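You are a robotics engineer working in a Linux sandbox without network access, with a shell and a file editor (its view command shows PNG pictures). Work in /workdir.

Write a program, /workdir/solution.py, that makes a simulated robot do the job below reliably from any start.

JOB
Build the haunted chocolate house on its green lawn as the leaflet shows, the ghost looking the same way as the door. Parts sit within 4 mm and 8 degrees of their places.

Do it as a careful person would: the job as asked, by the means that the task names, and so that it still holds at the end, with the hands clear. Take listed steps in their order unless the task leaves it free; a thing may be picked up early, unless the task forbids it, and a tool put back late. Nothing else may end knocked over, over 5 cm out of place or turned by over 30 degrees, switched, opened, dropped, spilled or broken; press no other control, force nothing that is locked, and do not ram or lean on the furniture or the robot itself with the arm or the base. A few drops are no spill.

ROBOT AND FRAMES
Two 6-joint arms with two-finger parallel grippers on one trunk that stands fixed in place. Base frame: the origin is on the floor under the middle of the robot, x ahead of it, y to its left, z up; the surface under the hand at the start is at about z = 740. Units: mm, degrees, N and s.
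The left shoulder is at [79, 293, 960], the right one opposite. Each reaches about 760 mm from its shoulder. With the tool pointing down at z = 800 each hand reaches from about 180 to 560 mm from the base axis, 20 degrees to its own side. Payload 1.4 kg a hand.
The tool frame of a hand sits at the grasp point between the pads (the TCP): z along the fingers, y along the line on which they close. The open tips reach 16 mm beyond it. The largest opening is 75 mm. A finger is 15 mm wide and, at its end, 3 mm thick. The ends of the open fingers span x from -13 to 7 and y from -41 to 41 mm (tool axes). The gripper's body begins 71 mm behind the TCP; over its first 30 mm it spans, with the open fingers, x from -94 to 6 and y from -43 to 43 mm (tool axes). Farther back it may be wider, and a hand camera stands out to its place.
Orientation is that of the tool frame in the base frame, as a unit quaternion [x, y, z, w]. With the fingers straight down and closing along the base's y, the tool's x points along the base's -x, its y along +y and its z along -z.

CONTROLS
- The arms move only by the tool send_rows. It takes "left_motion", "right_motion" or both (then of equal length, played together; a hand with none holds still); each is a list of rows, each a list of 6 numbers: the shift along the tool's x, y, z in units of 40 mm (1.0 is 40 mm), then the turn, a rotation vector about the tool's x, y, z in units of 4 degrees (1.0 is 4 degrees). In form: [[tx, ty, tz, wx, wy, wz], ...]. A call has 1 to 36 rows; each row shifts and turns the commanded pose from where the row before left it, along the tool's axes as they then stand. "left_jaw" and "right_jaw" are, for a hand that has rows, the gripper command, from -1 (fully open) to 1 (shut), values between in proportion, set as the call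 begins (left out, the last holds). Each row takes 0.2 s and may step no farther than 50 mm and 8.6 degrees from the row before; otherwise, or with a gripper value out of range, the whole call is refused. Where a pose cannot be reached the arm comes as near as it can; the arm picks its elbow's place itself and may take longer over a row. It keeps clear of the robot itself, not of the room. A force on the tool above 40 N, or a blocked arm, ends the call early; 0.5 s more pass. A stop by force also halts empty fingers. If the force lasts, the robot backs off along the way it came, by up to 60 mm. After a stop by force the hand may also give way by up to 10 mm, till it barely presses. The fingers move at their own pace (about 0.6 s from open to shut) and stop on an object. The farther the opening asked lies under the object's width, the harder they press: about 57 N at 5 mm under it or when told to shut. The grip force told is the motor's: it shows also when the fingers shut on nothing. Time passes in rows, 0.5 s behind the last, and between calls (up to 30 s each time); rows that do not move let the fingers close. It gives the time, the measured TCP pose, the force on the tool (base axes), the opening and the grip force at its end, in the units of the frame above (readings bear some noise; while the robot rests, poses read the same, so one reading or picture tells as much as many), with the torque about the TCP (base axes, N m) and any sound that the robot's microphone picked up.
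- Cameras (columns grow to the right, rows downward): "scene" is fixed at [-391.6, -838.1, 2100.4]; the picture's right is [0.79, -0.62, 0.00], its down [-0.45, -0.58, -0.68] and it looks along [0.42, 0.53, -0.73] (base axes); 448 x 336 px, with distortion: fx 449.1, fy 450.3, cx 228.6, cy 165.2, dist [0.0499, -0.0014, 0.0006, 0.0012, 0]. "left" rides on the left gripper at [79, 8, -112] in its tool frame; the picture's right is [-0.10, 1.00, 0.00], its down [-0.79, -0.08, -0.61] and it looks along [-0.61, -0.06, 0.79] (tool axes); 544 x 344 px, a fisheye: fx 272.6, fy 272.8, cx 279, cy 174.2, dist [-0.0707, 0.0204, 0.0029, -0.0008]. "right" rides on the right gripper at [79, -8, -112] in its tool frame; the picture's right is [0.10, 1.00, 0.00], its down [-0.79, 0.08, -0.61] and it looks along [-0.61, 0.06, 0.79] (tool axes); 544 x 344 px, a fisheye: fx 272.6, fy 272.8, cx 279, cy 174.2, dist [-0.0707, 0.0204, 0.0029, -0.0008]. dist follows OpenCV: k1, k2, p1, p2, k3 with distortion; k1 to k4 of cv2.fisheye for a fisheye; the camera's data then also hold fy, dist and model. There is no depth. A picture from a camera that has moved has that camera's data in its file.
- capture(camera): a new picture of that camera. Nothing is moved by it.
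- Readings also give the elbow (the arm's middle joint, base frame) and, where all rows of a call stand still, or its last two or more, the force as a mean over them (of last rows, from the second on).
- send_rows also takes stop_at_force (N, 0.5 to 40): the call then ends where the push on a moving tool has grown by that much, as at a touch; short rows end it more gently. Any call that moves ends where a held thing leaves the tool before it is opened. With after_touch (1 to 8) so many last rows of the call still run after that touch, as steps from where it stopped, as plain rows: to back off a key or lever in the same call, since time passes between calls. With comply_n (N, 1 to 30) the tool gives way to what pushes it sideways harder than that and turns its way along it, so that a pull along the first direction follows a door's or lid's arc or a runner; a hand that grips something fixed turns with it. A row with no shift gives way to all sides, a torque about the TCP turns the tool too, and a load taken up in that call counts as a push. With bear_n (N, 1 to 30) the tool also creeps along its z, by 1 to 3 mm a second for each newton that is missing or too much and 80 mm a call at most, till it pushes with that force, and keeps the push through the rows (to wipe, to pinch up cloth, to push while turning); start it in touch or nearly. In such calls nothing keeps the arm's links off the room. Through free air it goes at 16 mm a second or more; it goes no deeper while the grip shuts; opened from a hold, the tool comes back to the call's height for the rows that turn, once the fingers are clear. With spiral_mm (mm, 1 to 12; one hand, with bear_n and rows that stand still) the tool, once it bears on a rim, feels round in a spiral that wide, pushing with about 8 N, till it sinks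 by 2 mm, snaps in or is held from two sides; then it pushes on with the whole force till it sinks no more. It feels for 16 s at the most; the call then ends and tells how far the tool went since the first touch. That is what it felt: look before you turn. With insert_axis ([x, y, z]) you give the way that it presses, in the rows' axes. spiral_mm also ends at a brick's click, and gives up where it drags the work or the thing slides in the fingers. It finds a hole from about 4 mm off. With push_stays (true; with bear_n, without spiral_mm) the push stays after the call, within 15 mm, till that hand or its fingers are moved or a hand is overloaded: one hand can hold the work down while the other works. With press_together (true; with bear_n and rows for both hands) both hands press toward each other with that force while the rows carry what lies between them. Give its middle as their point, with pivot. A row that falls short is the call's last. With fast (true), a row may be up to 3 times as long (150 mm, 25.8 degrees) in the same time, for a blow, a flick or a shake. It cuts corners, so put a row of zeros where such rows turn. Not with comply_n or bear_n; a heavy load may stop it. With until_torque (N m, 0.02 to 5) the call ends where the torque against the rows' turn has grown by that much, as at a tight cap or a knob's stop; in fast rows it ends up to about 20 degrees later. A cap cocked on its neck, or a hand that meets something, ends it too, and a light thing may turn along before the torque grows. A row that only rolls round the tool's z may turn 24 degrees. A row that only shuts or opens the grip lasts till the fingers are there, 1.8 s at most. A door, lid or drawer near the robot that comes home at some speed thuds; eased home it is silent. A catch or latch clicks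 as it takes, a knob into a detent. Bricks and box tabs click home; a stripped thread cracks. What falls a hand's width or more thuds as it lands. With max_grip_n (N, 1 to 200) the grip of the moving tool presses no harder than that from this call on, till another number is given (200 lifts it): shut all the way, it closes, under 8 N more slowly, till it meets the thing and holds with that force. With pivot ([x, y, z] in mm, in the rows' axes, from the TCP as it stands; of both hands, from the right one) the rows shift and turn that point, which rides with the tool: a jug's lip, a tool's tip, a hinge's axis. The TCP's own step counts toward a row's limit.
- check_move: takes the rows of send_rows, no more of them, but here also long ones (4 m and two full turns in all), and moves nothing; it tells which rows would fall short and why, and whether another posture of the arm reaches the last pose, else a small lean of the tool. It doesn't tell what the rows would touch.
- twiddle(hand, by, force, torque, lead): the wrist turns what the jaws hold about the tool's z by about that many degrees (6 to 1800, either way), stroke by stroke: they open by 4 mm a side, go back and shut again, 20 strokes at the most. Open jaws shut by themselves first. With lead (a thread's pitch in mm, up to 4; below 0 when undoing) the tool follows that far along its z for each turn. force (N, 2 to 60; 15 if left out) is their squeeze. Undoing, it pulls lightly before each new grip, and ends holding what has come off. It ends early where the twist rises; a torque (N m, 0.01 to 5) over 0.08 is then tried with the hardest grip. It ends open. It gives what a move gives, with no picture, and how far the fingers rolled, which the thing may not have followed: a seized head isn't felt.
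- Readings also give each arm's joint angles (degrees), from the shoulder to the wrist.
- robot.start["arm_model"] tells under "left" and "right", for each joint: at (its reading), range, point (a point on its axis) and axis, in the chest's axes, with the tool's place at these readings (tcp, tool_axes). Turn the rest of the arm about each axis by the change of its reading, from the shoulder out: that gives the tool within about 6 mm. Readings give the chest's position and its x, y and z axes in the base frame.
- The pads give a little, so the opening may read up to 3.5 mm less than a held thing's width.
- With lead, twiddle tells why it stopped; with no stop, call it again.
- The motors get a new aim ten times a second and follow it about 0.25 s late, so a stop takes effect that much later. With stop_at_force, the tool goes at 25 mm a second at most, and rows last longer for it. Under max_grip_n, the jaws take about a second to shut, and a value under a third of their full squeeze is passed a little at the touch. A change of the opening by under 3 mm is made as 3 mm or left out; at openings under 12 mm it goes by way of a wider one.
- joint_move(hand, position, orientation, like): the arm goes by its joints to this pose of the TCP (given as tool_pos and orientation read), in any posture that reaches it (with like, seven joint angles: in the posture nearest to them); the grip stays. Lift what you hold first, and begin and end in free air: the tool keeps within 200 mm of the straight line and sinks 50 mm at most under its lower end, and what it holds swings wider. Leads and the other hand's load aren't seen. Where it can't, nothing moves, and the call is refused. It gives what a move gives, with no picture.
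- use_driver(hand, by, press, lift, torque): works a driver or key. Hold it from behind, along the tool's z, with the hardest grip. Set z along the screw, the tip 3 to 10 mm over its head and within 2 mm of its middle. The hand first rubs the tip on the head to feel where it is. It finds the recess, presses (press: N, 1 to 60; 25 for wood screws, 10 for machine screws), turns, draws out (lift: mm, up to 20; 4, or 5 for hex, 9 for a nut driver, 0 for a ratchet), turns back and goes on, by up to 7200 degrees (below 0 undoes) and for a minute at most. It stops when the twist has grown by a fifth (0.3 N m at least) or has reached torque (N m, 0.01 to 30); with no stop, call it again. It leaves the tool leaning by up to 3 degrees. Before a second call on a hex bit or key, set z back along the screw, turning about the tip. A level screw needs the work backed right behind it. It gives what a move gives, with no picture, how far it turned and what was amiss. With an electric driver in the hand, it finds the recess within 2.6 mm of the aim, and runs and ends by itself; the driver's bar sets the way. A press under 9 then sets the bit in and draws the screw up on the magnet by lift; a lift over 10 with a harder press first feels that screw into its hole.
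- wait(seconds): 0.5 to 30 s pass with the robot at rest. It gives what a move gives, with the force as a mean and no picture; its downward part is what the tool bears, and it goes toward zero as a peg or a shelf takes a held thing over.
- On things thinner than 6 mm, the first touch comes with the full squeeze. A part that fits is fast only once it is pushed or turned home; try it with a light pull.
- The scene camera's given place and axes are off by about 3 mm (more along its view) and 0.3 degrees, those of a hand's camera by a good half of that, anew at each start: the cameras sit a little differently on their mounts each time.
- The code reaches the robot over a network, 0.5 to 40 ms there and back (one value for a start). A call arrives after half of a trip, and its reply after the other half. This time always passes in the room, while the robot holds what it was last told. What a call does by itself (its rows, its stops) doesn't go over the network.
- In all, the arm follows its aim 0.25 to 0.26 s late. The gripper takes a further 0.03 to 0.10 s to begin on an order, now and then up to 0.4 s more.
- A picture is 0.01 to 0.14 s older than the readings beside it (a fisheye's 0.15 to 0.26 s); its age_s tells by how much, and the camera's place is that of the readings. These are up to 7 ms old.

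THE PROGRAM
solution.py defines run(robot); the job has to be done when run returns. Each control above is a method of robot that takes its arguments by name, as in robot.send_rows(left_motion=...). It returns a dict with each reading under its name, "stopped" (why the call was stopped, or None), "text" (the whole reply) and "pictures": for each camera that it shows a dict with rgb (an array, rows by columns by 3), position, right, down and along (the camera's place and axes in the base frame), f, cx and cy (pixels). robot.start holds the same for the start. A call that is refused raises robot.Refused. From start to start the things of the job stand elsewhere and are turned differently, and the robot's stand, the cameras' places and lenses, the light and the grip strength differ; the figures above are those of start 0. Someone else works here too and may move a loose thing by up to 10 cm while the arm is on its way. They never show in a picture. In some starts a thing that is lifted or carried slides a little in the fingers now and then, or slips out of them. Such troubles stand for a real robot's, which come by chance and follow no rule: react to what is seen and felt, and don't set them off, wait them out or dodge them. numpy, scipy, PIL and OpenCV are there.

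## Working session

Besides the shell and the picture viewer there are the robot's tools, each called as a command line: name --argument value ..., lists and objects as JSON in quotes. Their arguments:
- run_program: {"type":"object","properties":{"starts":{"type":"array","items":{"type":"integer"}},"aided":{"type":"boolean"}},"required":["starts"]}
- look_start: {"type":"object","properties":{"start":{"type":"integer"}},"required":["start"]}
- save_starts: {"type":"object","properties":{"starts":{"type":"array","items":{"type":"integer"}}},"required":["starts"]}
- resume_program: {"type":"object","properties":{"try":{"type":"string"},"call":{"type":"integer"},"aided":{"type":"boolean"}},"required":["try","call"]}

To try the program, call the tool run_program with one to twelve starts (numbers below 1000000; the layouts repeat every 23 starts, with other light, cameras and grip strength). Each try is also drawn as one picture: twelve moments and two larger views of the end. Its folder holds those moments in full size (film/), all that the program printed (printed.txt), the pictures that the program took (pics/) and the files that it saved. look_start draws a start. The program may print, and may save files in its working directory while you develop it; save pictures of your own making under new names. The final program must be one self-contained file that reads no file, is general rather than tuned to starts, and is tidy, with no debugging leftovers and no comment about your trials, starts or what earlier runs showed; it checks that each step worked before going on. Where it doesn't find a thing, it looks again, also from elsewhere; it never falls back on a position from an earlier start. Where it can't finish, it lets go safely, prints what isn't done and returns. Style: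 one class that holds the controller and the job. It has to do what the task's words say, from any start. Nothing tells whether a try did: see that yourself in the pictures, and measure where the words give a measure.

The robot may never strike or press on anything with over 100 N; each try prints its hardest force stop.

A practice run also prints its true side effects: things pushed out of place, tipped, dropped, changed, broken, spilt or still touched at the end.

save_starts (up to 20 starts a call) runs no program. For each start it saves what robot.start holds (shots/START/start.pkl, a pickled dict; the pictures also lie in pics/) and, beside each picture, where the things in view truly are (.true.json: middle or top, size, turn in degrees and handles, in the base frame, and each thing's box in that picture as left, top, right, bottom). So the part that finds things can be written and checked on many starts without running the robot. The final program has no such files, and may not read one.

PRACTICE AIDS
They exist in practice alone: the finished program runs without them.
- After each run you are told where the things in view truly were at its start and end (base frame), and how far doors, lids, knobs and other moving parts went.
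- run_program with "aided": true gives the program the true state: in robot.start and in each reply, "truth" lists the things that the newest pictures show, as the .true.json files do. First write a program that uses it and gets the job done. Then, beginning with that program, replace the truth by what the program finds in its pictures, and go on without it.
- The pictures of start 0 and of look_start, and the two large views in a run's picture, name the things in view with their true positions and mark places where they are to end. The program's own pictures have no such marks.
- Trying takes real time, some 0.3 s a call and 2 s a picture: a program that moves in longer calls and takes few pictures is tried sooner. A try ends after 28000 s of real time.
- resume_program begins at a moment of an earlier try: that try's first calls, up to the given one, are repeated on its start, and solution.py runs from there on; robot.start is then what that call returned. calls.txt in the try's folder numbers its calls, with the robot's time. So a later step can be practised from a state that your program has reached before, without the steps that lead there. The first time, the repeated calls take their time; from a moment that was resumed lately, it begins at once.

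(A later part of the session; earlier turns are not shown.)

```bash
cd /workdir && sed -n 1,290p src/p3.py
```

```text
    def look(self, arm, trusting=False):
        """Takes a picture at rest and follows every thing that it should show.

        A trusting look refines what another has just made sure of.
        """
        if not self.resting:
            self.take_readings(self.robot.wait(seconds=0.5))
            self.resting = True
        view = self.make_view(arm, self.robot.capture(camera=arm.hand)['pictures'][arm.hand])
        for thing in self.things:
            if thing is not self.leaflet and self.known(thing) and (thing.parent is None or self.in_hand(thing)):
                self.try_fit(view, thing, 0.45) if trusting else self.track(view, thing)
        return view

    def holder(self):
        return next((arm for arm in self.arms.values() if arm.held), None)

    def upright(self, thing):
        return self.place(thing)[2, 2] > 0.98

    def in_hand(self, thing):
        return any(thing is arm.held for arm in self.arms.values())

    def track(self, view, thing):
        """Fits a thing where it was, by colours or by edges alone, or where it has slid if that is clearly better.

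        How a thing sits between the fingers is left open only to a good view from the other hand.
        """
        if self.in_hand(thing) and thing is not view.arm.held and len(self.outline(view, [thing]).owner) >= 20:
            self.loosen(thing, self.slack(thing) * thing.doubt)
            thing.doubt = 0.03
        before, family, support, enough = self.remember(), self.family(thing), None, 0.0
        for by_colour, slid in ((True, False), (False, False), (True, True)):
            self.restore(before)
            if slid:
                enough = max(0.6, support + 0.12)
                self.loosen(thing, self.slack(thing))
                self.loosen(view.arm.tool, spread(*JOLT) * (thing is self.lawn and bool(self.holder())))
            share = self.fit(view, family, by_colour)
            if share >= enough:
                support, enough, best = share, share + 0.05, self.remember()
                seen = [(member.support, member.shown) for member in family]
            if support >= 0.85 or not any(shown for _, shown in seen):
                break
        self.restore(best if support >= 0.45 else before)
        for member, values in zip(family, seen):
            member.support, member.shown = values
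        if thing is self.lawn and thing.shown > 60:
            thing.missed = thing.support < 0.45
        elif support >= 0.45 or thing is not self.lawn and sum(member.shown for member in family) > 25:
            thing.missed = support < 0.45
        for member in family:
            if member.kind == 'ghost' and member.support >= 0.45 and support >= 0.45:
                self.read_face(view, member)

    def slack(self, thing):
        """How a thing may have slid or leaned: on the table, between the fingers or in its place."""
        if thing.parent is None:
            axes = np.kron(np.eye(2), thing.pose[:3, :3].T)
            sizes = (0, 0, 0, 4 * (thing.kind not in ROUND)) if self.upright(thing) else (1.5, 3, 3, 4)
            return axes @ spread(6, 6, *sizes) @ axes.T
        if self.in_hand(thing):
            axes, pinched = adjoint(np.linalg.inv(thing.pose)), self.holder().grasp.pinch
            return axes @ spread(1.5, 0.3, 1.5, 0.3 + 2 * pinched, 4, 0.3 + 2 * pinched) @ axes.T + spread(0, 0, 4, 0, 0, 0)
        return spread(2, 5, 2, 2, 3, 2) if thing.kind == 'roof' else spread(1, 1, 3, 3, 3, 0.3)

    # ------------------------------------------------------------ planning

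    def joints_for(self, arm, tools):
        """The joint readings at which the tool truly has these poses."""
        nominal = np.linalg.inv(arm.base.pose) @ tools @ np.linalg.inv(arm.flange.pose @ arm.tool.pose)
        return arm_joints(arm.hand, nominal) - arm.offsets

    def tool_at(self, arm, joints):
        return arm.base.pose @ arm_frames(arm.hand, joints + arm.offsets)[-1] @ arm.flange.pose @ arm.tool.pose

    def obstacles(self, *without):
        """All that stands about, as models with their poses."""
        left_out = {member.number for thing in (*without, *(arm.held for arm in self.arms.values())) if thing
                    for member in self.family(thing)}
        found = [(LEAFLET_SPACE if thing is self.leaflet else thing.shape, self.place(thing))
                 for thing in self.things if self.known(thing) and thing.number not in left_out]
        if self.leaflet.pose is None:
            found.append((UNSEEN_LEAFLET, np.eye(4)))
        if self.lawn.pose is None or self.block.pose is None:
            found.append((UNSEEN_SPACE, shift(z=50 * (self.lawn.pose is None and len(self.family(self.lawn)) > 3))))
        return found + [(ROBOT_TRUNK, np.eye(4)), (BACK_CORNERS, shift(self.edge))]

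    def table_room(self, thing, poses, shares=(1,)):
        """The room about a thing's foot at these poses on the table, to what else stands there and to its edge."""
        (near, far), (right, left) = WORK_AREA
        grid = np.stack(np.meshgrid(np.arange(near, far, 4.0), np.arange(right, left, 4.0), TABLE + np.array([3, 16])), -1)
        room = distances(self.obstacles(thing) + [(DROP, shift(self.edge - 9))], grid).min(-1)
        points = apply(poses, np.vstack([rim(thing.shape) * share for share in shares]))
        return sample(np.pad(room, 1, constant_values=-FAR), (points[..., :2] - (near, right)) / 4 + 1).min(-1)

    def bulk(self, thing, pose):
        """A thing at a pose as obstacles to the fingers; they may reach into a tray's holes."""
        return [(member.shape, pose @ between(self.place(thing), self.place(member)))
                for member in self.family(thing) if member.kind not in TRAYS]

    @staticmethod
    def load(arm):
        """Points on what a hand holds, in the tool frame."""
        return apply(arm.held.pose, SKINS[arm.held.kind]) if arm.held else NO_LOAD

    def clearance(self, arm, joints, gap, obstacles, load=NO_LOAD):
        """The room left about the arm and its load in each of these postures."""
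        frames = arm.base.pose @ np.array(arm_frames(arm.hand, joints + arm.offsets))
        elbow, bend, wrist = frames[2:5, :, :3, 3]
        links = np.stack([(elbow + bend) / 2, (elbow + 3 * bend) / 4, bend, wrist, wrist + 40 * frames[4, :, :3, 0]], 1)
        room = np.minimum(distances(obstacles, links), links[..., 2] - TABLE).min(1) - 42
        return np.minimum(room, hand_room(self.tool_at(arm, joints), gap, obstacles, load))

    def way_out(self, arm, tool, gap, obstacles, load=NO_LOAD, upright=False):
        """The best straight way from a pose into free air, as its cost and its shift; None if there is none."""
        up, back = np.array([0, 0, 1.0]), -tool[:3, 2]
        aside = np.vstack([0.2 * AROUND[::3], 0.6 * AROUND])
        headings = unit(np.vstack([up, back, up + back, up + aside] if not upright else [up]))
        poses = np.tile(tool, (len(headings), len(WAY_STEPS), 1, 1))
        poses[..., :3, 3] += headings[:, None] * WAY_STEPS[:, None]
        joints = self.joints_for(arm, poses)
        reached = np.minimum.accumulate(joint_room(joints), axis=1) > 1
        if not reached.any():
            return None
        clear = np.full(reached.shape, -FAR)
        clear[reached] = self.clearance(arm, joints[reached], gap, obstacles, load)
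        ways = []
        for heading, room, postures in zip(headings, clear, joints):
            safe = np.minimum.accumulate(room) > min(room[0], 3) - 0.4
            for k in np.flatnonzero(safe & (room >= FREE_AIR) & (WAY_STEPS >= 35)):
                cost = (6 / (room[1:k + 1].clip(0, 12) + 1)).sum() / 5 + 1 - heading[2] + abs(WAY_STEPS[k] - 65) / 150
                ways.append((cost, heading * WAY_STEPS[k], postures[k]))
        for cost, way, posture in sorted(ways, key=lambda way: way[0])[:25]:
            if self.in_free_air(arm, posture, gap, obstacles, load):
                return cost, way
        return None

    def in_free_air(self, arm, posture, gap, obstacles, load):
        """Whether the shoulder can lift the hand clear of everything from here."""
        lifted = posture - np.outer([0, 2, 4, 7, 10, 14, 19], [0, 1, 0, 0, 0, 0])
        return self.clearance(arm, lifted, gap, obstacles, load).min() >= FREE_AIR - 2

    def opening(self, arm, thing, pose, grasp):
        """The opening that leaves the fingers most room about a thing at this pose, and that room."""
        joints, others = self.joints_for(arm, pose @ grasp.pose)[None], self.obstacles(thing)
        own = self.bulk(thing, pose)
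        gaps = np.unique(np.minimum(grasp.width + np.minimum([24, 16, 10, 6], grasp.spare), OPEN))
        rooms = [min(self.clearance(arm, joints, gap, others)[0] - 1.5, self.clearance(arm, joints, gap, own)[0] + 0.5,
                     (gap - grasp.width) / 2) + gap / 100 for gap in gaps]
        if self.clearance(arm, joints, grasp.width, others)[0] < 2.5:
            return gaps[-1], 0.0
        return gaps[np.argmax(rooms)], max(rooms)

    def dip_room(self, arm, thing, pose, grasp):
        """For either end of a part's foot, the room left to the hand and its joints while that end dips into the hole."""
        ends, lean = foot_ends(thing.kind, grasp.pose)
        dips = np.array([shift(z=z) @ pose @ ends @ shift(x) @ turn(Y, lean) for x, z in ((-2, 13), (2, 6))])
        tools = (dips @ np.linalg.inv(ends) @ grasp.pose).reshape(4, 4, 4)
        joints, others = self.joints_for(arm, tools), self.obstacles(thing)
        room = np.minimum(hand_room(tools, grasp.width, [entry for entry in others if entry[0] is not self.lawn.shape]),
                          self.clearance(arm, joints, grasp.width, others) + 5)
        return np.minimum(room, 2 * joint_room(joints) + 3).reshape(2, 2).min(0)

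    def berth(self, arm, thing, pose, grasp, placing):
        """How a hand comes to a thing at this pose and leaves, empty and loaded; None if it can't."""
        tool = pose @ grasp.pose
        joint_margin = joint_room(self.joints_for(arm, tool))
        if not joint_margin > 2:
            return None
        gap, room = self.opening(arm, thing, pose, grasp)
        if room < 1.5:
            return None
        inserting = placing and thing.kind in FOOT and pose[2, 3] > TABLE + 3
        dipping = self.dip_room(arm, thing, pose, grasp).max() if inserting else FAR
        if dipping < 2.5:
            return None
        others, dragged = self.obstacles(thing), thing.kind in TRAYS
        empty = self.way_out(arm, tool, gap, others + self.bulk(thing, pose), upright=dragged)
        loaded = empty if dragged else empty and self.way_out(arm, shift(z=RISE) @ tool, grasp.width, others,
                                                              apply(np.linalg.inv(grasp.pose), SKINS[thing.kind]))
        if not loaded:
            return None
        sight = np.linspace((tool @ arm.mount)[:3, 3], tool[:3, 3] - [0, 0, 0 if dragged else 15], 40)[:-4]
        hidden = distances(others, sight).min() < 0
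        eaves = hand_room(tool, gap, [entry for entry in others if entry[0] is MODELS['roof']], floor=False)
        crowding = 20 / np.clip(min(eaves, dipping), 2, 14)
        return Record(gap=gap, empty=empty[1], loaded=loaded[1],
                      cost=3 / room + 8 / joint_margin + empty[0] + loaded[0] + 2 * hidden + crowding)

    def plan(self, thing, path, goals, margin=3.0):
        """The best hand and grasp to take a thing along a path and on to one of the goals; None if there is none."""
        grasps, poses, options = thing.grasps, self.grasp_poses(thing), []
        for arm in self.arms.values():
            tools = np.array([*path, *goals])[:, None] @ poses
            rooms = np.minimum(*(joint_room(self.joints_for(arm, shift(z=z) @ tools)) for z in (0, 2 * RISE)))
            first, last = rooms[:len(path)].min(0), rooms[len(path):]
            for goal, k in zip(*np.nonzero(np.minimum(first, last) > margin)):
                cost = grasps[k].cost + grasps[k].failures + 0.3 * arm.parked
                options.append((cost + 8 / first[k] + 8 / last[goal, k], cost, arm.hand, k, goal))
        berths, plans, tried = {}, [], set()
        for _, cost, hand, k, goal in sorted(options):
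            arm, ends = self.arms[hand], []
            if len(plans) >= 14 or len(berths) > 400 or plans and len(berths) > 160:
                break
            if (hand, k) in tried:
                continue
            for end, placing in ((goals[goal], True), (path[0], False)):
                key = hand, placing, np.round(end @ poses[k], 1).tobytes()
                if key not in berths:
                    berths[key] = self.berth(arm, thing, end, grasps[k], placing)
                if not berths[key]:
                    break
                ends.append(berths[key])
            else:
                tried.add((hand, k))
                postures = self.joints_for(arm, path @ poses[k])
                if self.clearance(arm, postures, grasps[k].width, self.obstacles(thing))[1:].min(initial=FAR) > 6:
                    cost += ends[0].cost + ends[1].cost
                    plans.append(Record(arm=arm, thing=thing, grasp=grasps[k], gap=ends[1].gap, way=ends[1].empty, cost=cost))
        return min(plans, key=lambda plan: plan.cost, default=None)

    def pinches(self, thing):
        """The pinches that suit a part as it lies, each drawn back till the fingertips clear what is under it."""
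        pose, pinches = self.place(thing), []
        trays = [(tray.shape, tray.pose) for tray in (self.lawn, self.block) if tray.pose is not None]
        level = np.degrees(np.arctan2(-pose[2, 0], pose[2, 1]))
        rolls = turn(Z, level + np.arange(0, 180, 30) if thing.kind in ROUND else [0])
        for (point, line, width), roll in itertools.product(PINCHES[thing.kind], rolls):
            frame = roll @ shift(*point)
            frame[:3, :3] = frame[:3, :3] @ Rotation.align_vectors([line], [(0, 1, 0)])[0].as_matrix()
            tools = pose @ frame @ (turn(Y, np.arange(0, 360, 10))[:, None] @ turn(Z, [0, 180])).reshape(-1, 4, 4)
            tools, edges = tools[tools[:, 2, 2] < -0.5], width > 10 and thing.kind not in ROUND
            backs = (3.3 - hand_room(tools, width + 6, trays)).clip(0) / -tools[:, 2, 2] if len(tools) else ()
            for tool, back in zip(tools, backs):
                tool = tool @ shift(z=-back)
                if back < (21 if edges else 10) and hand_room(tool, width + 3, self.bulk(thing, pose), floor=False) > 0:
                    cost = (8 if edges else 4) * (1 + tool[2, 2]) + length((point - thing.shape.middle)) / 40
                    pinches.append(Record(point=point, pose=between(pose, tool), width=width, spare=24, cost=cost,
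                                          failures=0, pinch=True, sink=4.0 * (back > 11)))
        return pinches

    def meeting(self, giver, thing, hold):
        """The best plan for the other hand to take over a part that is held so; None if there is none."""
        taker, aloft, obstacles = self.arms[OTHER[giver.hand]], shift(z=2 * TABLE), self.obstacles(thing)

        def hand(grasp):
            parts = grown([(LINKS[6], aloft @ grasp.pose), (GRIPPER_BODY, aloft @ grasp.pose)], ARMS_APART - 3)
            return parts + [(gripper(round(grasp.width)), aloft @ grasp.pose)]

        givings = self.joints_for(giver, MEETINGS[:, None] @ WITHDRAWAL[[0, -1]])
        giver_rooms = joint_room(givings).min(1)
        tools, givings, giver_rooms = (values[giver_rooms > 6] for values in (MEETINGS, givings, giver_rooms))
        beneath = distances(obstacles, tools[:, :3, 3] * [1, 1, 0] + [0, 0, TABLE + 10]).clip(0)
        efforts = (tools[:, 2, 3] - TABLE) / 100 - beneath / 40 + length(givings[:, 0] - READY) / 200
        costs = np.array([grasp.cost + grasp.failures for grasp in thing.grasps])
        if thing.kind not in ROUND:
            costs += np.min([(self.grasp_costs(thing, goal) + 10 / (rooms - 4).clip(0.1)).clip(max=12)
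                             for goal in self.goals(thing)
                             for rooms in [joint_room(self.joints_for(taker, goal @ self.grasp_poses(thing)))]], 0)
        load, plans = apply(np.linalg.inv(hold.pose), SKINS[thing.kind]), []
        for index in np.argsort(costs)[:250]:
            grasp = thing.grasps[index]
            gap, ways = min(grasp.width + min(16, grasp.spare), OPEN), aloft @ grasp.pose @ WITHDRAWAL
            apart = hand_room(ways, gap, hand(hold)).min()
            if apart < 3 or hand_room(ways, gap, self.bulk(thing, aloft)).min() < 1:
                continue
            apart = min(apart, 12, hand_room(aloft @ hold.pose @ WITHDRAWAL, hold.width + 12, hand(grasp)).min())
            takings = self.joints_for(taker, tools[:, None] @ between(hold.pose, grasp.pose) @ WITHDRAWAL[[0, -1]])
            rooms = np.minimum(giver_rooms, joint_room(takings).min(1))
            totals = costs[index] + 12 / max(apart, 1) + efforts + 30 / rooms.clip(0.1)
            for k in np.argsort(totals)[:8] if apart >= 3 else ():
                links = [grown(self.body(arm, joints[k, 0])[:3], ARMS_APART) for arm, joints in ((giver, givings), (taker, takings))]
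                if rooms[k] > 6 and min(self.clearance(giver, givings[k], OPEN, obstacles + links[1], load).min(),
                                        self.clearance(taker, takings[k], OPEN, obstacles + links[0]).min()) > 22:
                    plans.append(Record(arm=taker, thing=thing, grasp=grasp, gap=gap, posture=givings[k, 0], cost=totals[k]))
                    break
            if len(plans) >= 10:
                break
        return min(plans, key=lambda plan: plan.cost, default=None)

    def rescue(self, thing):
        """The best plan to pinch a fallen part: for the other hand to take over, or else to set it down more upright."""
        pose, options, plans = self.place(thing), [], []
        chance = np.random.default_rng(thing.attempts)
        for arm, pinch in itertools.product(self.arms.values(), self.pinches(thing)):
            room = joint_room(self.joints_for(arm, np.array([shift(z=z) for z in (0, 2 * RISE)]) @ pose @ pinch.pose)).min()
            if room > 3:
                options.append((pinch.cost + 8 / room + 0.5 * chance.random(), arm, pinch))
```

```bash
cd /workdir && sed -n 290,535p src/p3.py; sed -n 280,331p src/p4.py
```

```text
                options.append((pinch.cost + 8 / room + 0.5 * chance.random(), arm, pinch))
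        for cost, arm, pinch in sorted(options, key=lambda option: option[0])[:120]:
            start = sum(plan.arm is arm and plan.met for plan in plans) < 3 and self.berth(arm, thing, pose, pinch, False)
            if start:
                meeting = len(plans) < 40 and self.meeting(arm, thing, pinch)
                cost += start.cost + (meeting.cost if meeting else 25 + 10 * pinch.pose[2, 2])
                plans.append(Record(arm=arm, thing=thing, grasp=pinch, gap=start.gap, way=start.empty, cost=cost, met=bool(meeting)))
        return min(plans, key=lambda plan: plan.cost, default=None)

    def pusher(self, part, push, height):
        """The best plan to give a part this push with the shut fingertips at this height; None if there is none."""
        pose, others = self.place(part), self.obstacles(part)
        own, tools = self.bulk(part, pose), np.tile(PUSHERS, (20, 1, 1, 1))
        tools[..., :3, 3] += apply(pose, part.shape.middle) * [1, 1, 0] - unit(push) * np.arange(12, 92, 4)[:, None, None]
        tools[..., 2, 3] += height - apply(tools[0], HAND[:, :3])[..., 2].min(-1)
        starts = tools[(hand_room(tools, 0, own, floor=False) > 3).argmax(0), np.arange(len(PUSHERS))]
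        paths = np.array([shift(*share * push) for share in np.linspace(0, 1, 6)])[:, None] @ starts
        rooms, options = hand_room(paths, 0, others).min(0), []
        for arm in self.arms.values():
            margins = joint_room(self.joints_for(arm, paths)).min(0)
            options += [(8 / margins[k] + 3 / rooms[k] + 2 * starts[k, 2, 2], arm.hand, k)
                        for k in np.flatnonzero((margins > 2) & (rooms > 2))]
        for _, hand, k in sorted(options)[:10]:
            arm = self.arms[hand]
            way = self.way_out(arm, paths[0, k], 0, others + own)
            if way and self.clearance(arm, self.joints_for(arm, paths[:, k]), 0, others).min() > 2:
                if self.way_out(arm, paths[-1, k], 0, others + self.bulk(part, shift(*push) @ pose)):
                    return Record(arm=arm, thing=part, start=starts[k], push=push, way=way[1])
        return None

    def freeing(self, part):
        """The best plan to push a fallen part to where it lies more freely and within reach; None if there is none."""
        points = apply(self.place(part), SKINS[part.kind])
        rooms = distances(self.obstacles(part) + [(DROP, shift(self.edge))], points + PUSHES[:, :, None]).min(-1)
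        gains = rooms.clip(max=30) - length((points.mean(0) + PUSHES - (400, 0, 0)) * (1, 0.5, 0)).clip(150) / 5
        gains += np.random.default_rng(part.attempts).uniform(0, 4, (len(PUSHES), 1)) - length(PUSHES) / 30
        passable = np.minimum.accumulate(rooms, 1) > min(rooms[0, 0], 2) - 2.5
        gains[~passable | (length(PUSHES) < 20)] = -np.inf
        heights = [TABLE + z for z in (3, 9, 19, 21) if points[:, 2].min() + 2 < TABLE + z < points[:, 2].max() - 3]
        plans = (self.pusher(part, PUSHES[k, gains[k].argmax()], height)
                 for k in np.argsort(-gains.max(1)) if gains[k].max() > -np.inf for height in heights)
        return next(filter(None, plans), None)

    @staticmethod
    def grasp_poses(thing):
        return np.array([grasp.pose for grasp in thing.grasps])

    def strain(self, thing, poses, costs=0.0, obstacles=()):
        """A rough cost of holding a thing at these poses, by pose, arm and grasp; grasps that come to the same are one."""
        grasps = self.grasp_poses(thing)
        useful = np.isfinite(costs + np.zeros(len(grasps)))
        strain = np.full((len(poses), 2, len(grasps)), HOPELESS)
        tools = np.array(poses)[:, None] @ grasps[useful]
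        free = (distances(obstacles, apply(tools, HAND_BACK[:, :3])) - HAND_BACK[:, 3]).min(-1) > 12 if obstacles else 1
        for k, arm in enumerate(self.arms.values()):
            strain[:, k, useful] = 14 / (free * joint_room(self.joints_for(arm, tools)) - 5).clip(14 / HOPELESS)
        headings = 1 if thing.kind in ('door gable', 'ghost') else len(GRASPS[thing.kind][0][1])
        return (strain + costs).reshape(len(poses), -1, headings, len(LEANS)).min(2).reshape(len(poses), -1)

    def grasp_costs(self, thing, pose):
        """What each grasp costs, with the room that it leaves to the hand among the parts on the lawn."""
        built = self.bulk(self.lawn, self.lawn.pose) + [(self.lawn.shape, self.lawn.pose)]
        rooms = [hand_room(pose @ grasp.pose, grasp.width + 8, built) if grasp.cost < 5 else 0 for grasp in thing.grasps]
        return np.array([grasp.cost + 8 / (min(room, 12) - 2) if room > 3 else np.inf
                         for grasp, room in zip(thing.grasps, rooms)])

    def effort(self, lawns, blocks):
        """How hard the steps left would be for each pose of the lawn, and each of the block while the gables are taken."""
        memory, total = self.remember(), np.zeros((len(lawns), len(blocks)))
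        for thing in self.parts_left():
            seat = self.seats(thing)[0]
            goal, racked = self.place(thing.base) @ seat, thing.parent is self.block
            placing = self.strain(thing, lawns @ between(self.lawn.pose, goal), self.grasp_costs(thing, goal),
                                  self.obstacles(thing, self.lawn) if thing.kind == 'tombstone' else ())
            if self.known(thing):
                taking = self.strain(thing, blocks @ thing.pose if racked and 'gable' in thing.kind else [self.place(thing)])
                placing = placing[:, None] + taking.clip(max=HOPELESS if racked else HANDING_ON)
                total += placing.min(-1).clip(max=HOPELESS)
            thing.parent, thing.pose = thing.base, seat
        self.restore(memory)
        return total

    def drag_path(self, tray, cost_at, staying=-DRAG_COST):
        """The poses along which to drag a tray to where the given cost and the way cost least; one pose if it stays."""
        poses = turn(Z, MOVES[..., 2]) @ shift(*-tray.pose[:3, 3]) @ tray.pose
        poses[..., :3, 3] = tray.pose[:3, 3] + MOVES * [1, 1, 0]
        here = tuple(np.argwhere(~MOVES.any(-1))[0])
        room = self.table_room(tray, poses.reshape(-1, 4, 4)).reshape(poses.shape[:3])
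        free = room > min(9, room[here] - 1)
        carried = self.bulk(tray, tray.pose)
        extras = [0 if grasp.cost < 1.7 and hand_room(tray.pose @ grasp.pose, grasp.width + 5, carried) > 4 else np.inf
                  for grasp in tray.grasps]
        free[free] = self.strain(tray, poses[free], extras).min(1) < 8
        free[here] = True
        regions, _ = ndimage.label(free, np.ones((3, 3, 3)))
        ends = (regions == regions[here]) & (SPARSE_MOVES | (tray is self.block))
        costs, crowding = np.full(room.shape, np.inf), 1 / room.clip(3, 30) - 1 / 30
        costs[ends] = cost_at(poses[ends]) + 20 * crowding[ends]
        costs += np.random.default_rng(tray.attempts).uniform(0, min(tray.attempts, DRAG_COST), costs.shape)
        costs[here] += staying
        ahead = costs
        for _ in range(40):
            onward = ndimage.grey_erosion(ahead, structure=-MOVE_COST, mode='constant', cval=np.inf) + 3 * crowding
            ahead = np.where(free, np.minimum(costs, onward), np.inf)
        path, ahead = [here], np.pad(ahead, 1, constant_values=np.inf)
        while costs[path[-1]] > ahead[tuple(np.add(path[-1], 1))]:
            onward = ahead[tuple(slice(k, k + 3) for k in path[-1])] + np.where(MOVE_COST > 0, MOVE_COST, np.inf)
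            path.append(tuple(np.add(path[-1], np.unravel_index(onward.argmin(), onward.shape)) - 1))
        return poses[tuple(np.transpose(path))]

    def other_arm(self, arm):
        """The other arm, with what it holds, as obstacles."""
        other = self.arms[OTHER[arm.hand]]
        held = [(other.held.shape, self.place(other.held))] if other.held else []
        return grown(self.body(other, other.joints) + held, ARMS_APART)

    def route(self, arm, start, goal, more=()):
        """Postures from one in free air to another, over an arch as high as the things between them need.

        Returns the room that it has to spare with them.
        """
        obstacles, load = [*self.obstacles(), *self.other_arm(arm), *more], self.load(arm)
        best, lift = (-np.inf, None), np.eye(6)[1]
        for first, second, steepness in ARCHES:
            corners = [start, *[start - first * lift] * steepness, *[goal - second * lift] * steepness, goal]
            path = BPoly(np.array(corners)[:, None], [0, 1])(np.linspace(0, 1, 41))
            if joint_room(path[1:-1]).min() >= min(0, *joint_room(path[[0, -1]])):
                room = self.clearance(arm, path, arm.gap, obstacles, load)
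                spots = self.tool_at(arm, path)[:, :3, 3]
                needed = np.minimum(*(min(room[end], FREE_AIR) - 3 + 0.12 * length(spots - spots[end]) for end in (0, -1)))
                best = max(best, ((room - needed.clip(max=25)).min(), path), key=lambda entry: entry[0])
                if best[0] >= 0:
                    break
        return best

    # ------------------------------------------------------------ moving

    def play(self, arm, postures, gap=None, pressing=False, **options):
        """Sends one row for each posture, and takes the readings. Returns how far the tool trails, in its own axes."""
        if joint_room(np.array(postures)).min() < min(-7, joint_room(self.posture(arm)) - 1):
            raise RuntimeError('a pose is out of reach')
        poses = [arm.command, *arm_frames(arm.hand, np.array(postures))[-1]]
        rows = [(as_step(between(*pair)) / ROW).tolist() for pair in zip(poses, poses[1:])]
        self.resting = arm.parked = False
        if gap is not None:
            options[arm.hand + '_jaw'] = float(np.clip(1 - 2 * gap / OPEN, -1, 1))
        for first in range(0, len(rows), 36):
            self.take_readings(self.robot.send_rows(**{arm.hand + '_motion': rows[first:first + 36]}, **options))
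            arm.command, tool = poses[min(first + 36, len(rows))], self.read_tool(arm.hand)
            stopped = self.reply['stopped'] or 'out of reach' in self.reply['text']
            if stopped:
                arm.command = tool
            self.check_hold(arm)
            if stopped:
                raise RuntimeError('the arm was stopped')
            lag = as_step(between(arm.command, tool))
            if length(lag[:3]) > (50 if pressing else 16):
                raise RuntimeError('the arm is held back')
        if not pressing:
            arm.command = arm.command @ as_pose(0.3 * lag.clip(-JOLT, JOLT))
        return lag

    def posture(self, arm):
        return arm_joints(arm.hand, arm.command)

    @staticmethod
    def paced(arm, path, speed=1.0):
        """Postures a row apart along a path, gentle at both ends. At speed 1 a row is 40 mm or 8 degrees."""
        poses = arm_frames(arm.hand, path)[-1]
        steps = np.array([as_step(between(*pair)) for pair in zip(poses, poses[1:])])
        sizes = length(steps[:, :3]) / 40, length(steps[:, 3:]) / 8, np.abs(np.diff(path, axis=0)).max(1) / 9
        run = np.r_[0, np.cumsum(np.max(sizes, 0) + 1e-6)]
        for count in itertools.count(1):
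            pace = np.minimum(np.minimum(np.arange(count), np.arange(count)[::-1]) + 1, 3) / 3
            if pace.sum() * speed >= run[-1]:
                return list(np.transpose([np.interp(np.cumsum(pace) / pace.sum() * run[-1], run, column)
                                          for column in path.T]))

    def straight(self, arm, start, end, speed):
        """Postures a row apart on the straight line between two poses of the tool."""
        step = as_step(between(start, end))
        poses = np.array([start @ as_pose(share * step) for share in np.linspace(0, 1, 12)])
        return self.paced(arm, self.joints_for(arm, poses), speed)

    def slide(self, arm, tool, speed=0.5, **options):
        postures = self.straight(arm, self.tool_at(arm, self.posture(arm)), tool, speed)
        return self.play(arm, postures + postures[-1:], **options)

    def lead(self, arm, aim, tolerance, spot=np.eye(4)):
        """Leads a spot on the held thing, or else the tool, by sight to where aim() wants it."""
        frame = arm.held or arm.tool
        for _ in range(5):
            goal = aim()
            miss = between(goal, self.place(frame) @ spot)[:3, 3]
            if (np.abs(miss) < tolerance).all():
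                return
            if length(miss) < 6:
                arm.command = self.read_tool(arm.hand)
            self.slide(arm, goal @ between(self.place(frame) @ spot, self.place(arm.tool)), 0.4)
            self.look_holding(arm) if arm.held else self.look(arm)

    def relax(self, arm):
        """Takes the command back to where the tool is, so that it presses on nothing."""
        lag = self.play(arm, self.paced(arm, np.array([self.posture(arm), arm.joints]), 0.4), pressing=True)
        if length(lag[:3]) > 10:
            arm.command = self.read_tool(arm.hand)

    def leave(self, arm):
        """Takes the hand, with what it holds, into free air."""
        load, start = self.load(arm), self.posture(arm)
        obstacles, tool = self.obstacles(), self.tool_at(arm, start)
        if self.in_free_air(arm, start, arm.gap, obstacles, load):
            return
        raised = shift(z=RISE * (self.clearance(arm, start[None], arm.gap, obstacles, load)[0] < 1)) @ tool
        way = self.way_out(arm, raised, arm.gap, obstacles, load)
        end = shift(*(way[1] if way else unit([0, 0, 1] - tool[:3, 2]) * 30)) @ raised
        if way or joint_room(self.joints_for(arm, np.array([raised, end]))).min() > 0:
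            postures = self.straight(arm, tool, raised, 0.25) + self.straight(arm, raised, end, 0.5)
        else:
            postures = self.paced(arm, np.array([start, start - [0, 6, 0, 0, 0, 0]]), 0.4)
        if self.watcher and self.clearance(arm, np.array(postures), arm.gap, self.other_arm(arm), load).min() < 8:
            self.park(self.watcher)
        self.play(arm, postures)

    def travel(self, arm, joints, gap=None, alone=True):
        """Brings an arm to a posture in free air, as a rule with the other arm out of its way."""
        self.watcher = None
        if alone:
            self.park(self.arms[OTHER[arm.hand]])
        self.leave(arm)
        best = -9, None
        for stops in ((), (READY,), (PARKED,)):
            postures = [self.posture(arm), *stops, joints]
            spares, paths = zip(*(self.route(arm, *ends) for ends in zip(postures, postures[1:])))
            best = max(best, (min(spares) - 3 * len(stops), paths), key=lambda entry: entry[0])
            if best[0] >= -3:
                break
        if best[1] is None:
            raise RuntimeError('there is no clear way')
        postures = [posture for path in best[1] for posture in self.paced(arm, path)]
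        self.play(arm, postures + postures[-1:], gap)

    def park(self, arm):
        if not arm.parked:
            self.travel(arm, PARKED, alone=False)
            arm.parked = True
        thing = arm.held
        self.loosen(thing, self.slack(thing) / 400)
        watched = bool(self.watcher and self.look(self.watcher)) and thing.shown >= 20 and thing.support > 0.5
        self.look(arm, trusting=watched and not self.lawn.missed)
        self.check_hold(arm)

    def carry(self, arm, base, seats):
        """Brings the held thing over the best of its seats on a base (None: the table). Returns that seat."""
        thing = arm.held
        self.leave(arm)
        grasp = self.present_grasp(arm)
        berths = [(self.berth(arm, thing, self.place(base) @ seat, grasp, True), seat) for seat in seats]
        berth, seat = min((pair for pair in berths if pair[0]), key=lambda pair: pair[0].cost, default=(None, None))
        if not berth:
            return None
        self.travel(arm, self.joints_for(arm, shift(*berth.loaded) @ shift(z=RISE) @ self.place(base) @ seat @ grasp.pose))
        if base:
            self.watch(arm, self.place(base) @ seat, [berth.empty])
        self.look_holding(arm)
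        return seat

    def site(self, base, seat):
        """The pose of a seat in the room, as long as its base shows where it should."""
        if base and self.root(base).missed:
            raise RuntimeError('the lawn is not where it was')
        return self.place(base) @ seat

    def insert(self, arm, base, seat):
        """Dips one end of the tab or peg into its hole, leads it to the hole's side, rights it and lets it down."""
        thing = arm.held
        (choices, lean), depth = foot_ends(thing.kind, np.linalg.inv(thing.pose)), FOOT[thing.kind][1]

        def ends(end, steps):
            """Poses of the foot's low end for steps: along and across the hole, height over its rim, lean."""
            return np.array([self.site(base, seat) @ end @ shift(along, across, depth + height) @ turn(Y, tilt)
                             for along, across, height, tilt in steps])

        def postures(end, steps):
            return self.joints_for(arm, ends(end, steps) @ np.linalg.inv(thing.pose @ end))

        def press(steps, home=()):
            """Goes through steps of the low end, then of the whole part from its seat. Returns the part's pose from there."""
            poses = [self.site(base, seat) @ as_pose(step) @ np.linalg.inv(thing.pose) for step in home]
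            rows = [*(postures(end, steps) if steps else ()), *(self.joints_for(arm, pose) for pose in poses)]
            self.play(arm, rows + rows[-1:], pressing=True)
            self.nudged(base)
            self.look_holding(arm)
            return between(self.site(base, seat), self.place(thing))

        down, aside, jams = np.array([0, 0, -1, 0, 0, 0]), 0.0, np.zeros(2)
        for _ in range(5):
            rooms = self.dip_room(arm, thing, self.site(base, seat), self.present_grasp(arm))
```

```bash
cd /workdir && export OMP_NUM_THREADS=1 OPENBLAS_NUM_THREADS=1 && cat rs.py && ./build.sh dev && timeout 500 python3 rs.py 027_start44:491; grep -n "PINCHES" -A12 src/p1.py src/p2.py | head -40
```

```text
# why no rescue: rs.py RUN:N ...
from lk import *
Dev.say=lambda *a:None
def loadck(run,n,tag):
    b=Dev(Proxy(type('S',(),dict(start=pickle.load(open('shots/19/start.pkl','rb')),Refused=ValueError))));b.resume(f'runs/{run}/ck{int(n):03d}_{tag}.pkl');b.checkpoint=lambda t:None
    return b
if __name__=='__main__':
  for spec in sys.argv[1:]:
    run,n=spec.split(':');b=loadck(run,n,'rescue')
    part=[p for p in b.parts if p.parent is None and p.pose is not None and not b.upright(p)][-1];pose=part.pose
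    P=b.pinches(part);out=[]
    for a in b.arms.values():
        reach=[p for p in P if joint_room(b.joints_for(a, np.array([shift(z=z) for z in (0, 2 * RISE)]) @ pose @ p.pose)).min()>3]
        room=[b.opening(a,part,pose,p)[1] for p in reach]
        ok=[p for p in reach if b.berth(a,part,pose,p,False)]
        out+=[a.hand,len(reach),'room %.1f'%max(room,default=-9),len(ok)]
    near=sorted((round(float(distances([o],apply(pose,SKINS[part.kind])).min())),next((t.kind for t in b.things if t.shape is o[0]),'space')) for o in b.obstacles(part))[:3]
    t=time.time();f=b.freeing(part);print('   shove',f and (f.arm.hand,f.push,f.start[:3,3],f.start[:3,2],f.way),'%.1fs'%(time.time()-t))
    t=time.time();plan=Builder.rescue(b,part)
    print(spec,part.kind,apply(pose,part.shape.middle)[0],pose[:3,1].round(2),pose[:3,2].round(2),'low %.1f'%apply(pose,part.shape.corners)[:,2].min(),len(P),out,near,plan and round(plan.cost,1),'%.1fs'%(time.time()-t))
   shove ('left', array([-28. ,  48.5,   0. ]), array([617.1,  87.4, 777.3]), array([ 0.6,  0.4, -0.7]), array([ 0.,  0., 65.])) 1.4s
027_start44:491 tower [592.9 151.9 774.7] [ 0.  0. -1.] [0. 1. 0.] low 754.1 71 ['left', 15, 'room 0.0', 0, 'right', 0, 'room -9.0', 0] [(-2, 'lawn'), (29, 'door gable'), (29, 'side wall')] None 0.1s
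src/p2.py:53:GABLE_PINCHES = [((side * x, 0, z), line, width) for side in (-1, 1) for x, z, line, width in
src/p2.py-54-                 ((55.2, 38.9, (0.14 * side, 0, 0.99), 61.3), (42, 24, (0, 1, 0), 8), (38, 66, (0, 1, 0), 8))]
src/p2.py:55:PINCHES = {
src/p2.py-56-    'side wall': [((0, 0, 32), (0, 0, 1), 64), ((-14, 0, 32), (0, 0, 1), 64), ((14, 0, 32), (0, 0, 1), 64),
src/p2.py-57-                  *(((x, 0, z), (0, 1, 0), 8) for x in (-24, 24) for z in (22, 52))],
src/p2.py:58:    'moon gable': GABLE_PINCHES, 'door gable': GABLE_PINCHES,
src/p2.py-59-    'tombstone': [((0, 0, 15), (1, 0, 0), 30), ((0, 0, 24), (1, 0, 0), 30), ((0, 0, 9), (0, 1, 0), 8)],
src/p2.py-60-    'roof': [((side * x, y, z), (0.67 * side, 0, 0.74), 5) for side in (-1, 1)
src/p2.py-61-             for x, y, z in ((55.5, 0, 11.7), (37, -42, 28.5), (37, 42, 28.5))],
src/p2.py-62-    'tower': [((0, 0, 55), (1, 0, 0), 40), ((0, 0, 35), (1, 0, 0), 40)],
src/p2.py-63-    'spire': [((0, 0, 13), (1, 0, 0), 46)],
src/p2.py-64-    'ghost': [((0, 0, 15), (1, 0, 0), 33), ((0, 0, 26), (1, 0, 0), 30)],
src/p2.py-65-    'pumpkin': [((0, 0, 22), (1, 0, 0), 39.5), ((0, 0, 23), (0.9, 0, 0.44), 38.5), ((0, 0, 23), (0.9, 0, -0.44), 38.5)],
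src/p2.py-66-}
src/p2.py-67-# Poses in which a hand may offer a thing to the other one.
src/p2.py-68-MEETINGS = np.tile(np.eye(4), (5000, 1, 1))
src/p2.py-69-MEETINGS[:, :3, :3] = Rotation.random(len(MEETINGS), random_state=0).as_matrix()
src/p2.py-70-MEETINGS[:, :3, 3] = np.random.default_rng(0).uniform((300, -220, 850), (520, 220, 1020), (len(MEETINGS), 3))
```

```bash
cd /workdir && sed -n 1,140p src/p2.py
```

```text
# ---------------------------------------------------------------- the job

RACK = (('tombstone', -28, -96), ('tombstone', 28, -96), ('side wall', 0, -48), ('side wall', 0, 0),
        ('door gable', 0, 48), ('moon gable', 0, 96))
LOOSE = ('roof', 'tower', 'spire', 'ghost', 'pumpkin')
TRAYS = ('lawn', 'block')
POINTED = ('spire', 'ghost', 'pumpkin')
ROUND = ('tower', *POINTED)
LEAFLET_AREA = (620, 960), (-200, 480)
SURVEY = ((560, -330, -20), (330, -330, 20), (330, -60, 30), (580, -60, 20),
          (580, 170, -20), (330, 170, -30), (380, 430, 40), (580, 420, -10))

# The leaflet's steps: each part with its place (x, y, z, heading) on the lawn; the spire's is on the tower.
STEPS = (('side wall', (-76, 22, 6, 90)), ('side wall', (26, 22, 6, 90)), ('moon gable', (-25, 63, 6, 0)),
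         ('door gable', (-25, -19, 6, 0)), ('roof', (-25, 22, 66, 0)), ('tower', (80, 32, 6, 0)),
         ('spire', (0, 0, 109, 0)), ('tombstone', (-54, -60, 6, 0)), ('tombstone', (-96, -60, 6, 0)),
         ('pumpkin', (28, -56, 6, 0)), ('ghost', (88, -48, 6, 0)))

# What has to come off again before a part can be put right.
COVERS = {'side wall': 'roof', 'moon gable': 'roof', 'door gable': 'roof', 'tower': 'spire'}

# Half the width and the depth of each tab or peg.
FOOT = {'side wall': (26, 10), 'moon gable': (40, 10), 'door gable': (40, 10), 'tombstone': (13, 10),
        'tower': (20, 10), 'spire': (13.5, 9), 'ghost': (14, 10), 'pumpkin': (11, 10)}

# Grasps: the grasp point, the hand's headings, the width between the pads, the most that they may open beyond it
# and a cost. A tray is pinched by the web between two of its holes, or between a hole and its side.
FACES, EDGES, ALL_ROUND = (0, 180), (90, 270), range(0, 360, 15)
GRASPS = {
    'side wall': [((0, 0, 54), FACES, 8, 24, 0), ((-14, 0, 54), FACES, 8, 24, 0.6), ((14, 0, 54), FACES, 8, 24, 0.6),
                  ((0, 0, 54), EDGES, 72, 3, 4)],
    'moon gable': [((0, 0, 88), FACES, 8, 24, 0)],
    'door gable': [((0, 0, 88), FACES, 8, 24, 0)],
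    'tombstone': [((0, 0, 38), FACES, 8, 24, 0), ((0, 0, 47), FACES, 8, 24, 0.7),
                  ((0, 0, 36), EDGES, 30, 24, 0.2)],
    'roof': [((0, 0, 81), EDGES, 19, 24, 0), ((0, 0, 87), FACES, 19, 24, 0.5),
             ((0, 0, 86), (45, 225), 26.5, 24, 1.5), ((0, 0, 86), (135, 315), 26.5, 24, 1.5)],
    'tower': [((0, 0, 100), ALL_ROUND, 40, 24, 0)],
    'spire': [((0, 0, 22), ALL_ROUND, 46, 24, 0)],
    'ghost': [((0, 0, 33), ALL_ROUND, 31, 24, 0), ((0, 0, 43), ALL_ROUND, 29.5, 24, 1.5)],
    'pumpkin': [((0, 0, 31), ALL_ROUND, 39.5, 24, 0)],
    'block': [((0, -24, 18), FACES, 39, 5, 0)],
    'lawn': [((46, 32, 16), EDGES, 31, 5, 0.3), ((-54, -39.5, 16), FACES, 32, 5, 0.6),
             ((84.3, -11.6, 16), (5.7, 185.7), 49, 17, 0), ((56.5, -52.2, 16), (97.6, 277.6), 39.4, 12, 0.5),
             ((-96, -74.7, 16), FACES, 20.5, 5, 0.8), ((88, -72.7, 16), FACES, 24.6, 14, 0.8),
             ((112.7, -48, 16), EDGES, 24.6, 14, 0.8)],
}
LEANS = range(-72, 73, 8)

# Pinches for a part that has fallen over: the point, the line along which the fingers close and the width there.
GABLE_PINCHES = [((side * x, 0, z), line, width) for side in (-1, 1) for x, z, line, width in
                 ((55.2, 38.9, (0.14 * side, 0, 0.99), 61.3), (42, 24, (0, 1, 0), 8), (38, 66, (0, 1, 0), 8))]
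PINCHES = {
    'side wall': [((0, 0, 32), (0, 0, 1), 64), ((-14, 0, 32), (0, 0, 1), 64), ((14, 0, 32), (0, 0, 1), 64),
                  *(((x, 0, z), (0, 1, 0), 8) for x in (-24, 24) for z in (22, 52))],
    'moon gable': GABLE_PINCHES, 'door gable': GABLE_PINCHES,
    'tombstone': [((0, 0, 15), (1, 0, 0), 30), ((0, 0, 24), (1, 0, 0), 30), ((0, 0, 9), (0, 1, 0), 8)],
    'roof': [((side * x, y, z), (0.67 * side, 0, 0.74), 5) for side in (-1, 1)
             for x, y, z in ((55.5, 0, 11.7), (37, -42, 28.5), (37, 42, 28.5))],
    'tower': [((0, 0, 55), (1, 0, 0), 40), ((0, 0, 35), (1, 0, 0), 40)],
    'spire': [((0, 0, 13), (1, 0, 0), 46)],
    'ghost': [((0, 0, 15), (1, 0, 0), 33), ((0, 0, 26), (1, 0, 0), 30)],
    'pumpkin': [((0, 0, 22), (1, 0, 0), 39.5), ((0, 0, 23), (0.9, 0, 0.44), 38.5), ((0, 0, 23), (0.9, 0, -0.44), 38.5)],
}
# Poses in which a hand may offer a thing to the other one.
MEETINGS = np.tile(np.eye(4), (5000, 1, 1))
MEETINGS[:, :3, :3] = Rotation.random(len(MEETINGS), random_state=0).as_matrix()
MEETINGS[:, :3, 3] = np.random.default_rng(0).uniform((300, -220, 850), (520, 220, 1020), (len(MEETINGS), 3))
# The ways along which a fallen part may be pushed, and the tool's poses about its fingertips meanwhile.
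PUSHES = turn(Z, np.arange(0, 360, 15))[:, None, :3, 0] * np.arange(0, 81, 8)[:, None]
PUSHERS = (turn(Z, np.arange(0, 360, 30))[:, None] @ turn(Y, [-45, -22, 0, 22, 45]) @ DOWN @ shift(z=-16)).reshape(-1, 4, 4)
WITHDRAWAL = np.array([shift(z=-z) for z in (0, 10, 22, 38, 58, 85)])
GRIP, DRAG_GRIP = 30.0, 45.0
HOPELESS, AWKWARD, HANDING_ON, DRAG_COST = 40.0, 10.0, 3.0, 2.5
RISE, DIP, WEB_DEPTH, FREE_AIR, ARMS_APART = 14.0, 5.0, 7.5, 16.0, 14.0
DIP_STEPS = np.c_[np.sin(np.arange(1, 13) * np.pi / 3) * np.linspace(1.2, 2.4, 12), np.linspace(2.5, -4, 12)]
WIGGLE = np.array([(0, 2, 0, 0, 0, 1), (-2, 0, 0, 0, -1, 0), (0, -2, 0, 0, 0, -1), (2, 0, 0, 0, 1, 0), (0, 1, 0, 0, 0, -1),
                   (-1, 0, 0, 0, 1, 0), (0, -1, 0, 0, 0, 1), (1, 0, 0, 0, -1, 0), (0, 0, 0, 0, 0, 0)])
ATTEMPTS = 24
WAY_STEPS = np.array([0, 7, 15, 25, 36, 50, 65, 82, 100, 125])
AROUND = turn(Z, np.arange(0, 360, 30))[:, :3, 0]
BEARINGS = box((-1, 0, 1), (-1, 1), (-1, 0.3, 2))
# How far the shoulder lifts at the start and at the end of a way, and how steeply.
ARCHES = [(0, 0, 1)] + [(*lifts, steepness) for steepness in (1, 3) for lifts in
                        ((10, 10), (22, 10), (10, 22), (22, 22), (36, 22), (22, 36), (36, 36), (55, 55))]
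READY, PARKED = np.array([[0.0, 5.0, 85.0, 65.0, 90.0, 0.0], [-55.0, -15.0, 115.0, 80.0, 90.0, 0.0]])
# The shifts (x, y, heading) that a tray may be dragged by, and the cost of a step to a neighbouring one.
MOVES = np.stack(np.mgrid[-280:81:20, -240:241:20, -180:181:10], -1)
SPARSE_MOVES = ~(MOVES % (40, 40, 20)).any(-1) | (np.abs(MOVES) <= (20, 20, 10)).all(-1)
MOVE_COST = length(np.stack(np.mgrid[-1:2, -1:2, -1:2], -1) * [0.12, 0.12, 0.15])
ROW = np.array([40, 40, 40, 4, 4, 4])

FACE = np.array([(-5.5, -13, 42.4), (5.5, -13, 42.4), (0, -14.7, 32.4)])
FACINGS = np.arange(-180, 180, 1.0)
DRIFT = np.array([1.5, 1.5, 1.5, 0.24, 0.24, 0.24])
JOLT = np.array([4, 4, 4, 1, 1, 1])
# Errors that all of a thing's outline shares: in its pose, in the width of its edges (pixels) and in its size.
OUTLINE_ERROR = np.array([0.12, 0.12, 0.12, 0.1, 0.1, 0.1, 0.3, 0.008])


def spread(*deviations):
    return np.diag(np.square(deviations, dtype=float))


def foot_ends(kind, tool):
    """The two ends of a tab or peg, either of which may go into the hole first, and the lean that lowers it by DIP."""
    half = FOOT[kind][0]
    heading = np.degrees(np.arctan2(-tool[0, 1], tool[1, 1])) if kind in ROUND else 0
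    return turn(Z, heading + np.array([0, 180])) @ shift(half), np.degrees(np.arcsin(min(DIP / (2 * half), 0.2)))


def on_table(pose):
    """The nearest pose that stands upright on the table."""
    return shift(*pose[:2, 3], TABLE) @ turn(Z, np.degrees(np.arctan2(pose[1, 0], pose[0, 0])))


def table_grid(area, stride):
    return np.stack(np.meshgrid(np.arange(*area[0], stride), np.arange(*area[1], stride), TABLE), -1).reshape(-1, 3)


def distinct(thing, scored, apart, count):
    """The best of some scored poses of a thing that differ from each other by this distance."""
    ends = thing.shape.middle + thing.shape.radius * np.array([(0, 0, 1), (0, 0, -1), (thing.kind not in ROUND, 0, 0)])
    chosen = []
    for score, pose in sorted(scored, key=lambda entry: -entry[0]):
        if all(length(apply(pose, ends) - apply(other, ends)).max() > apart for _, other in chosen):
            chosen.append((score, pose))
            if len(chosen) == count:
                break
    return chosen


def list_grasps(kind):
    """All grasps of a thing, with the tool's pose in its frame. On a tray the fingertips reach into its holes."""
    grasps, tip = [], skin(gripper_bodies(0.0)[-1], 2.0)
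    tools = turn(Y, LEANS) @ DOWN
    for tool, points in zip(tools, apply(tools, tip)) if kind in TRAYS else ():
        sunk = points[points[:, 2] < points[:, 2].min() + WEB_DEPTH]
```

```bash
cd /workdir && export OMP_NUM_THREADS=1 OPENBLAS_NUM_THREADS=1 && cat > a.py <<'E'
from rs import *
b=loadck('027_start44',491,'rescue')
part=[p for p in b.parts if p.kind=='tower'][0];pose=part.pose
a=b.arms['left']
print(b.lawn.pose[:3,3])
for p in b.pinches(part):
    tool=pose@p.pose
    r=joint_room(b.joints_for(a, np.array([shift(z=z) for z in (0, 2 * RISE)]) @ tool)).min()
    if r>3:
        j=b.joints_for(a,tool)[None]
        print(p.point,tool[:3,3].round(0),tool[:3,2].round(2),tool[:3,1].round(2),'%.1f'%r,[(next((t.kind for t in b.things if t.shape is o[0]),'sp'),round(float(b.clearance(a,j,p.width,[o])[0]))) for o in b.obstacles(part) if b.clearance(a,j,p.width,[o])[0]<5])
E
python3 a.py
```

```text
[513.6 173.7 739.9]
(0, 0, 55) [588. 151. 783.] [ 0.5 -0.3 -0.8] [-0.9  0.  -0.5] 27.2 [('lawn', 0), ('side wall', -4), ('door gable', 0), ('moon gable', -3), ('roof', -11)]
(0, 0, 55) [588. 150. 783.] [ 0.5 -0.2 -0.8] [ 0.9 -0.   0.5] 40.7 [('lawn', 1), ('side wall', -2), ('door gable', -2), ('roof', -9)]
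(0, 0, 55) [588. 150. 783.] [ 0.5 -0.2 -0.8] [-0.9  0.  -0.5] 24.3 [('lawn', 0), ('side wall', -3), ('door gable', -4), ('moon gable', -4), ('roof', -23)]
(0, 0, 55) [588. 148. 783.] [ 0.5 -0.  -0.9] [ 0.9 -0.   0.5] 43.9 [('lawn', 2), ('side wall', 0), ('door gable', -1), ('roof', -6)]
(0, 0, 55) [588. 148. 782.] [ 0.5 -0.  -0.9] [-0.9  0.  -0.5] 21.1 [('lawn', 1), ('side wall', -4), ('door gable', -3), ('moon gable', -2), ('roof', -15)]
(0, 0, 55) [588. 146. 783.] [ 0.5  0.2 -0.8] [ 0.9 -0.   0.5] 43.2 [('lawn', 0), ('door gable', -1), ('roof', -2)]
(0, 0, 55) [588. 146. 783.] [ 0.5  0.2 -0.8] [-0.9  0.  -0.5] 17.3 [('lawn', 1), ('side wall', -4), ('door gable', -4), ('moon gable', -1), ('roof', -10)]
(0, 0, 35) [587. 131. 783.] [ 0.5 -0.3 -0.8] [-0.9  0.  -0.5] 25.0 [('lawn', 0), ('side wall', -4), ('door gable', -3), ('moon gable', -3), ('roof', -19)]
(0, 0, 35) [587. 130. 783.] [ 0.5 -0.2 -0.8] [ 0.9 -0.   0.5] 42.6 [('lawn', 1), ('door gable', -4), ('roof', -9)]
(0, 0, 35) [587. 130. 782.] [ 0.5 -0.2 -0.8] [-0.9  0.  -0.5] 22.2 [('lawn', 0), ('side wall', -4), ('door gable', -4), ('moon gable', -4), ('roof', -24)]
(0, 0, 35) [587. 128. 783.] [ 0.5 -0.  -0.9] [ 0.9 -0.   0.5] 45.8 [('lawn', 1), ('roof', 2)]
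(0, 0, 35) [588. 128. 782.] [ 0.5 -0.  -0.9] [-0.9  0.  -0.5] 19.0 [('lawn', 0), ('side wall', -3), ('door gable', -4), ('roof', -16)]
(0, 0, 35) [587. 126. 782.] [ 0.5  0.2 -0.8] [ 0.9 -0.   0.5] 38.4 [('lawn', 0), ('roof', -4), ('ghost', -5)]
(0, 0, 35) [587. 126. 783.] [ 0.5  0.2 -0.8] [-0.9  0.  -0.5] 15.0 [('lawn', 0), ('side wall', -4), ('door gable', -4), ('roof', -9)]
(0, 0, 35) [587. 125. 783.] [ 0.5  0.3 -0.8] [ 0.9 -0.   0.5] 18.5 [('lawn', 0), ('roof', 3), ('ghost', -6)]
```

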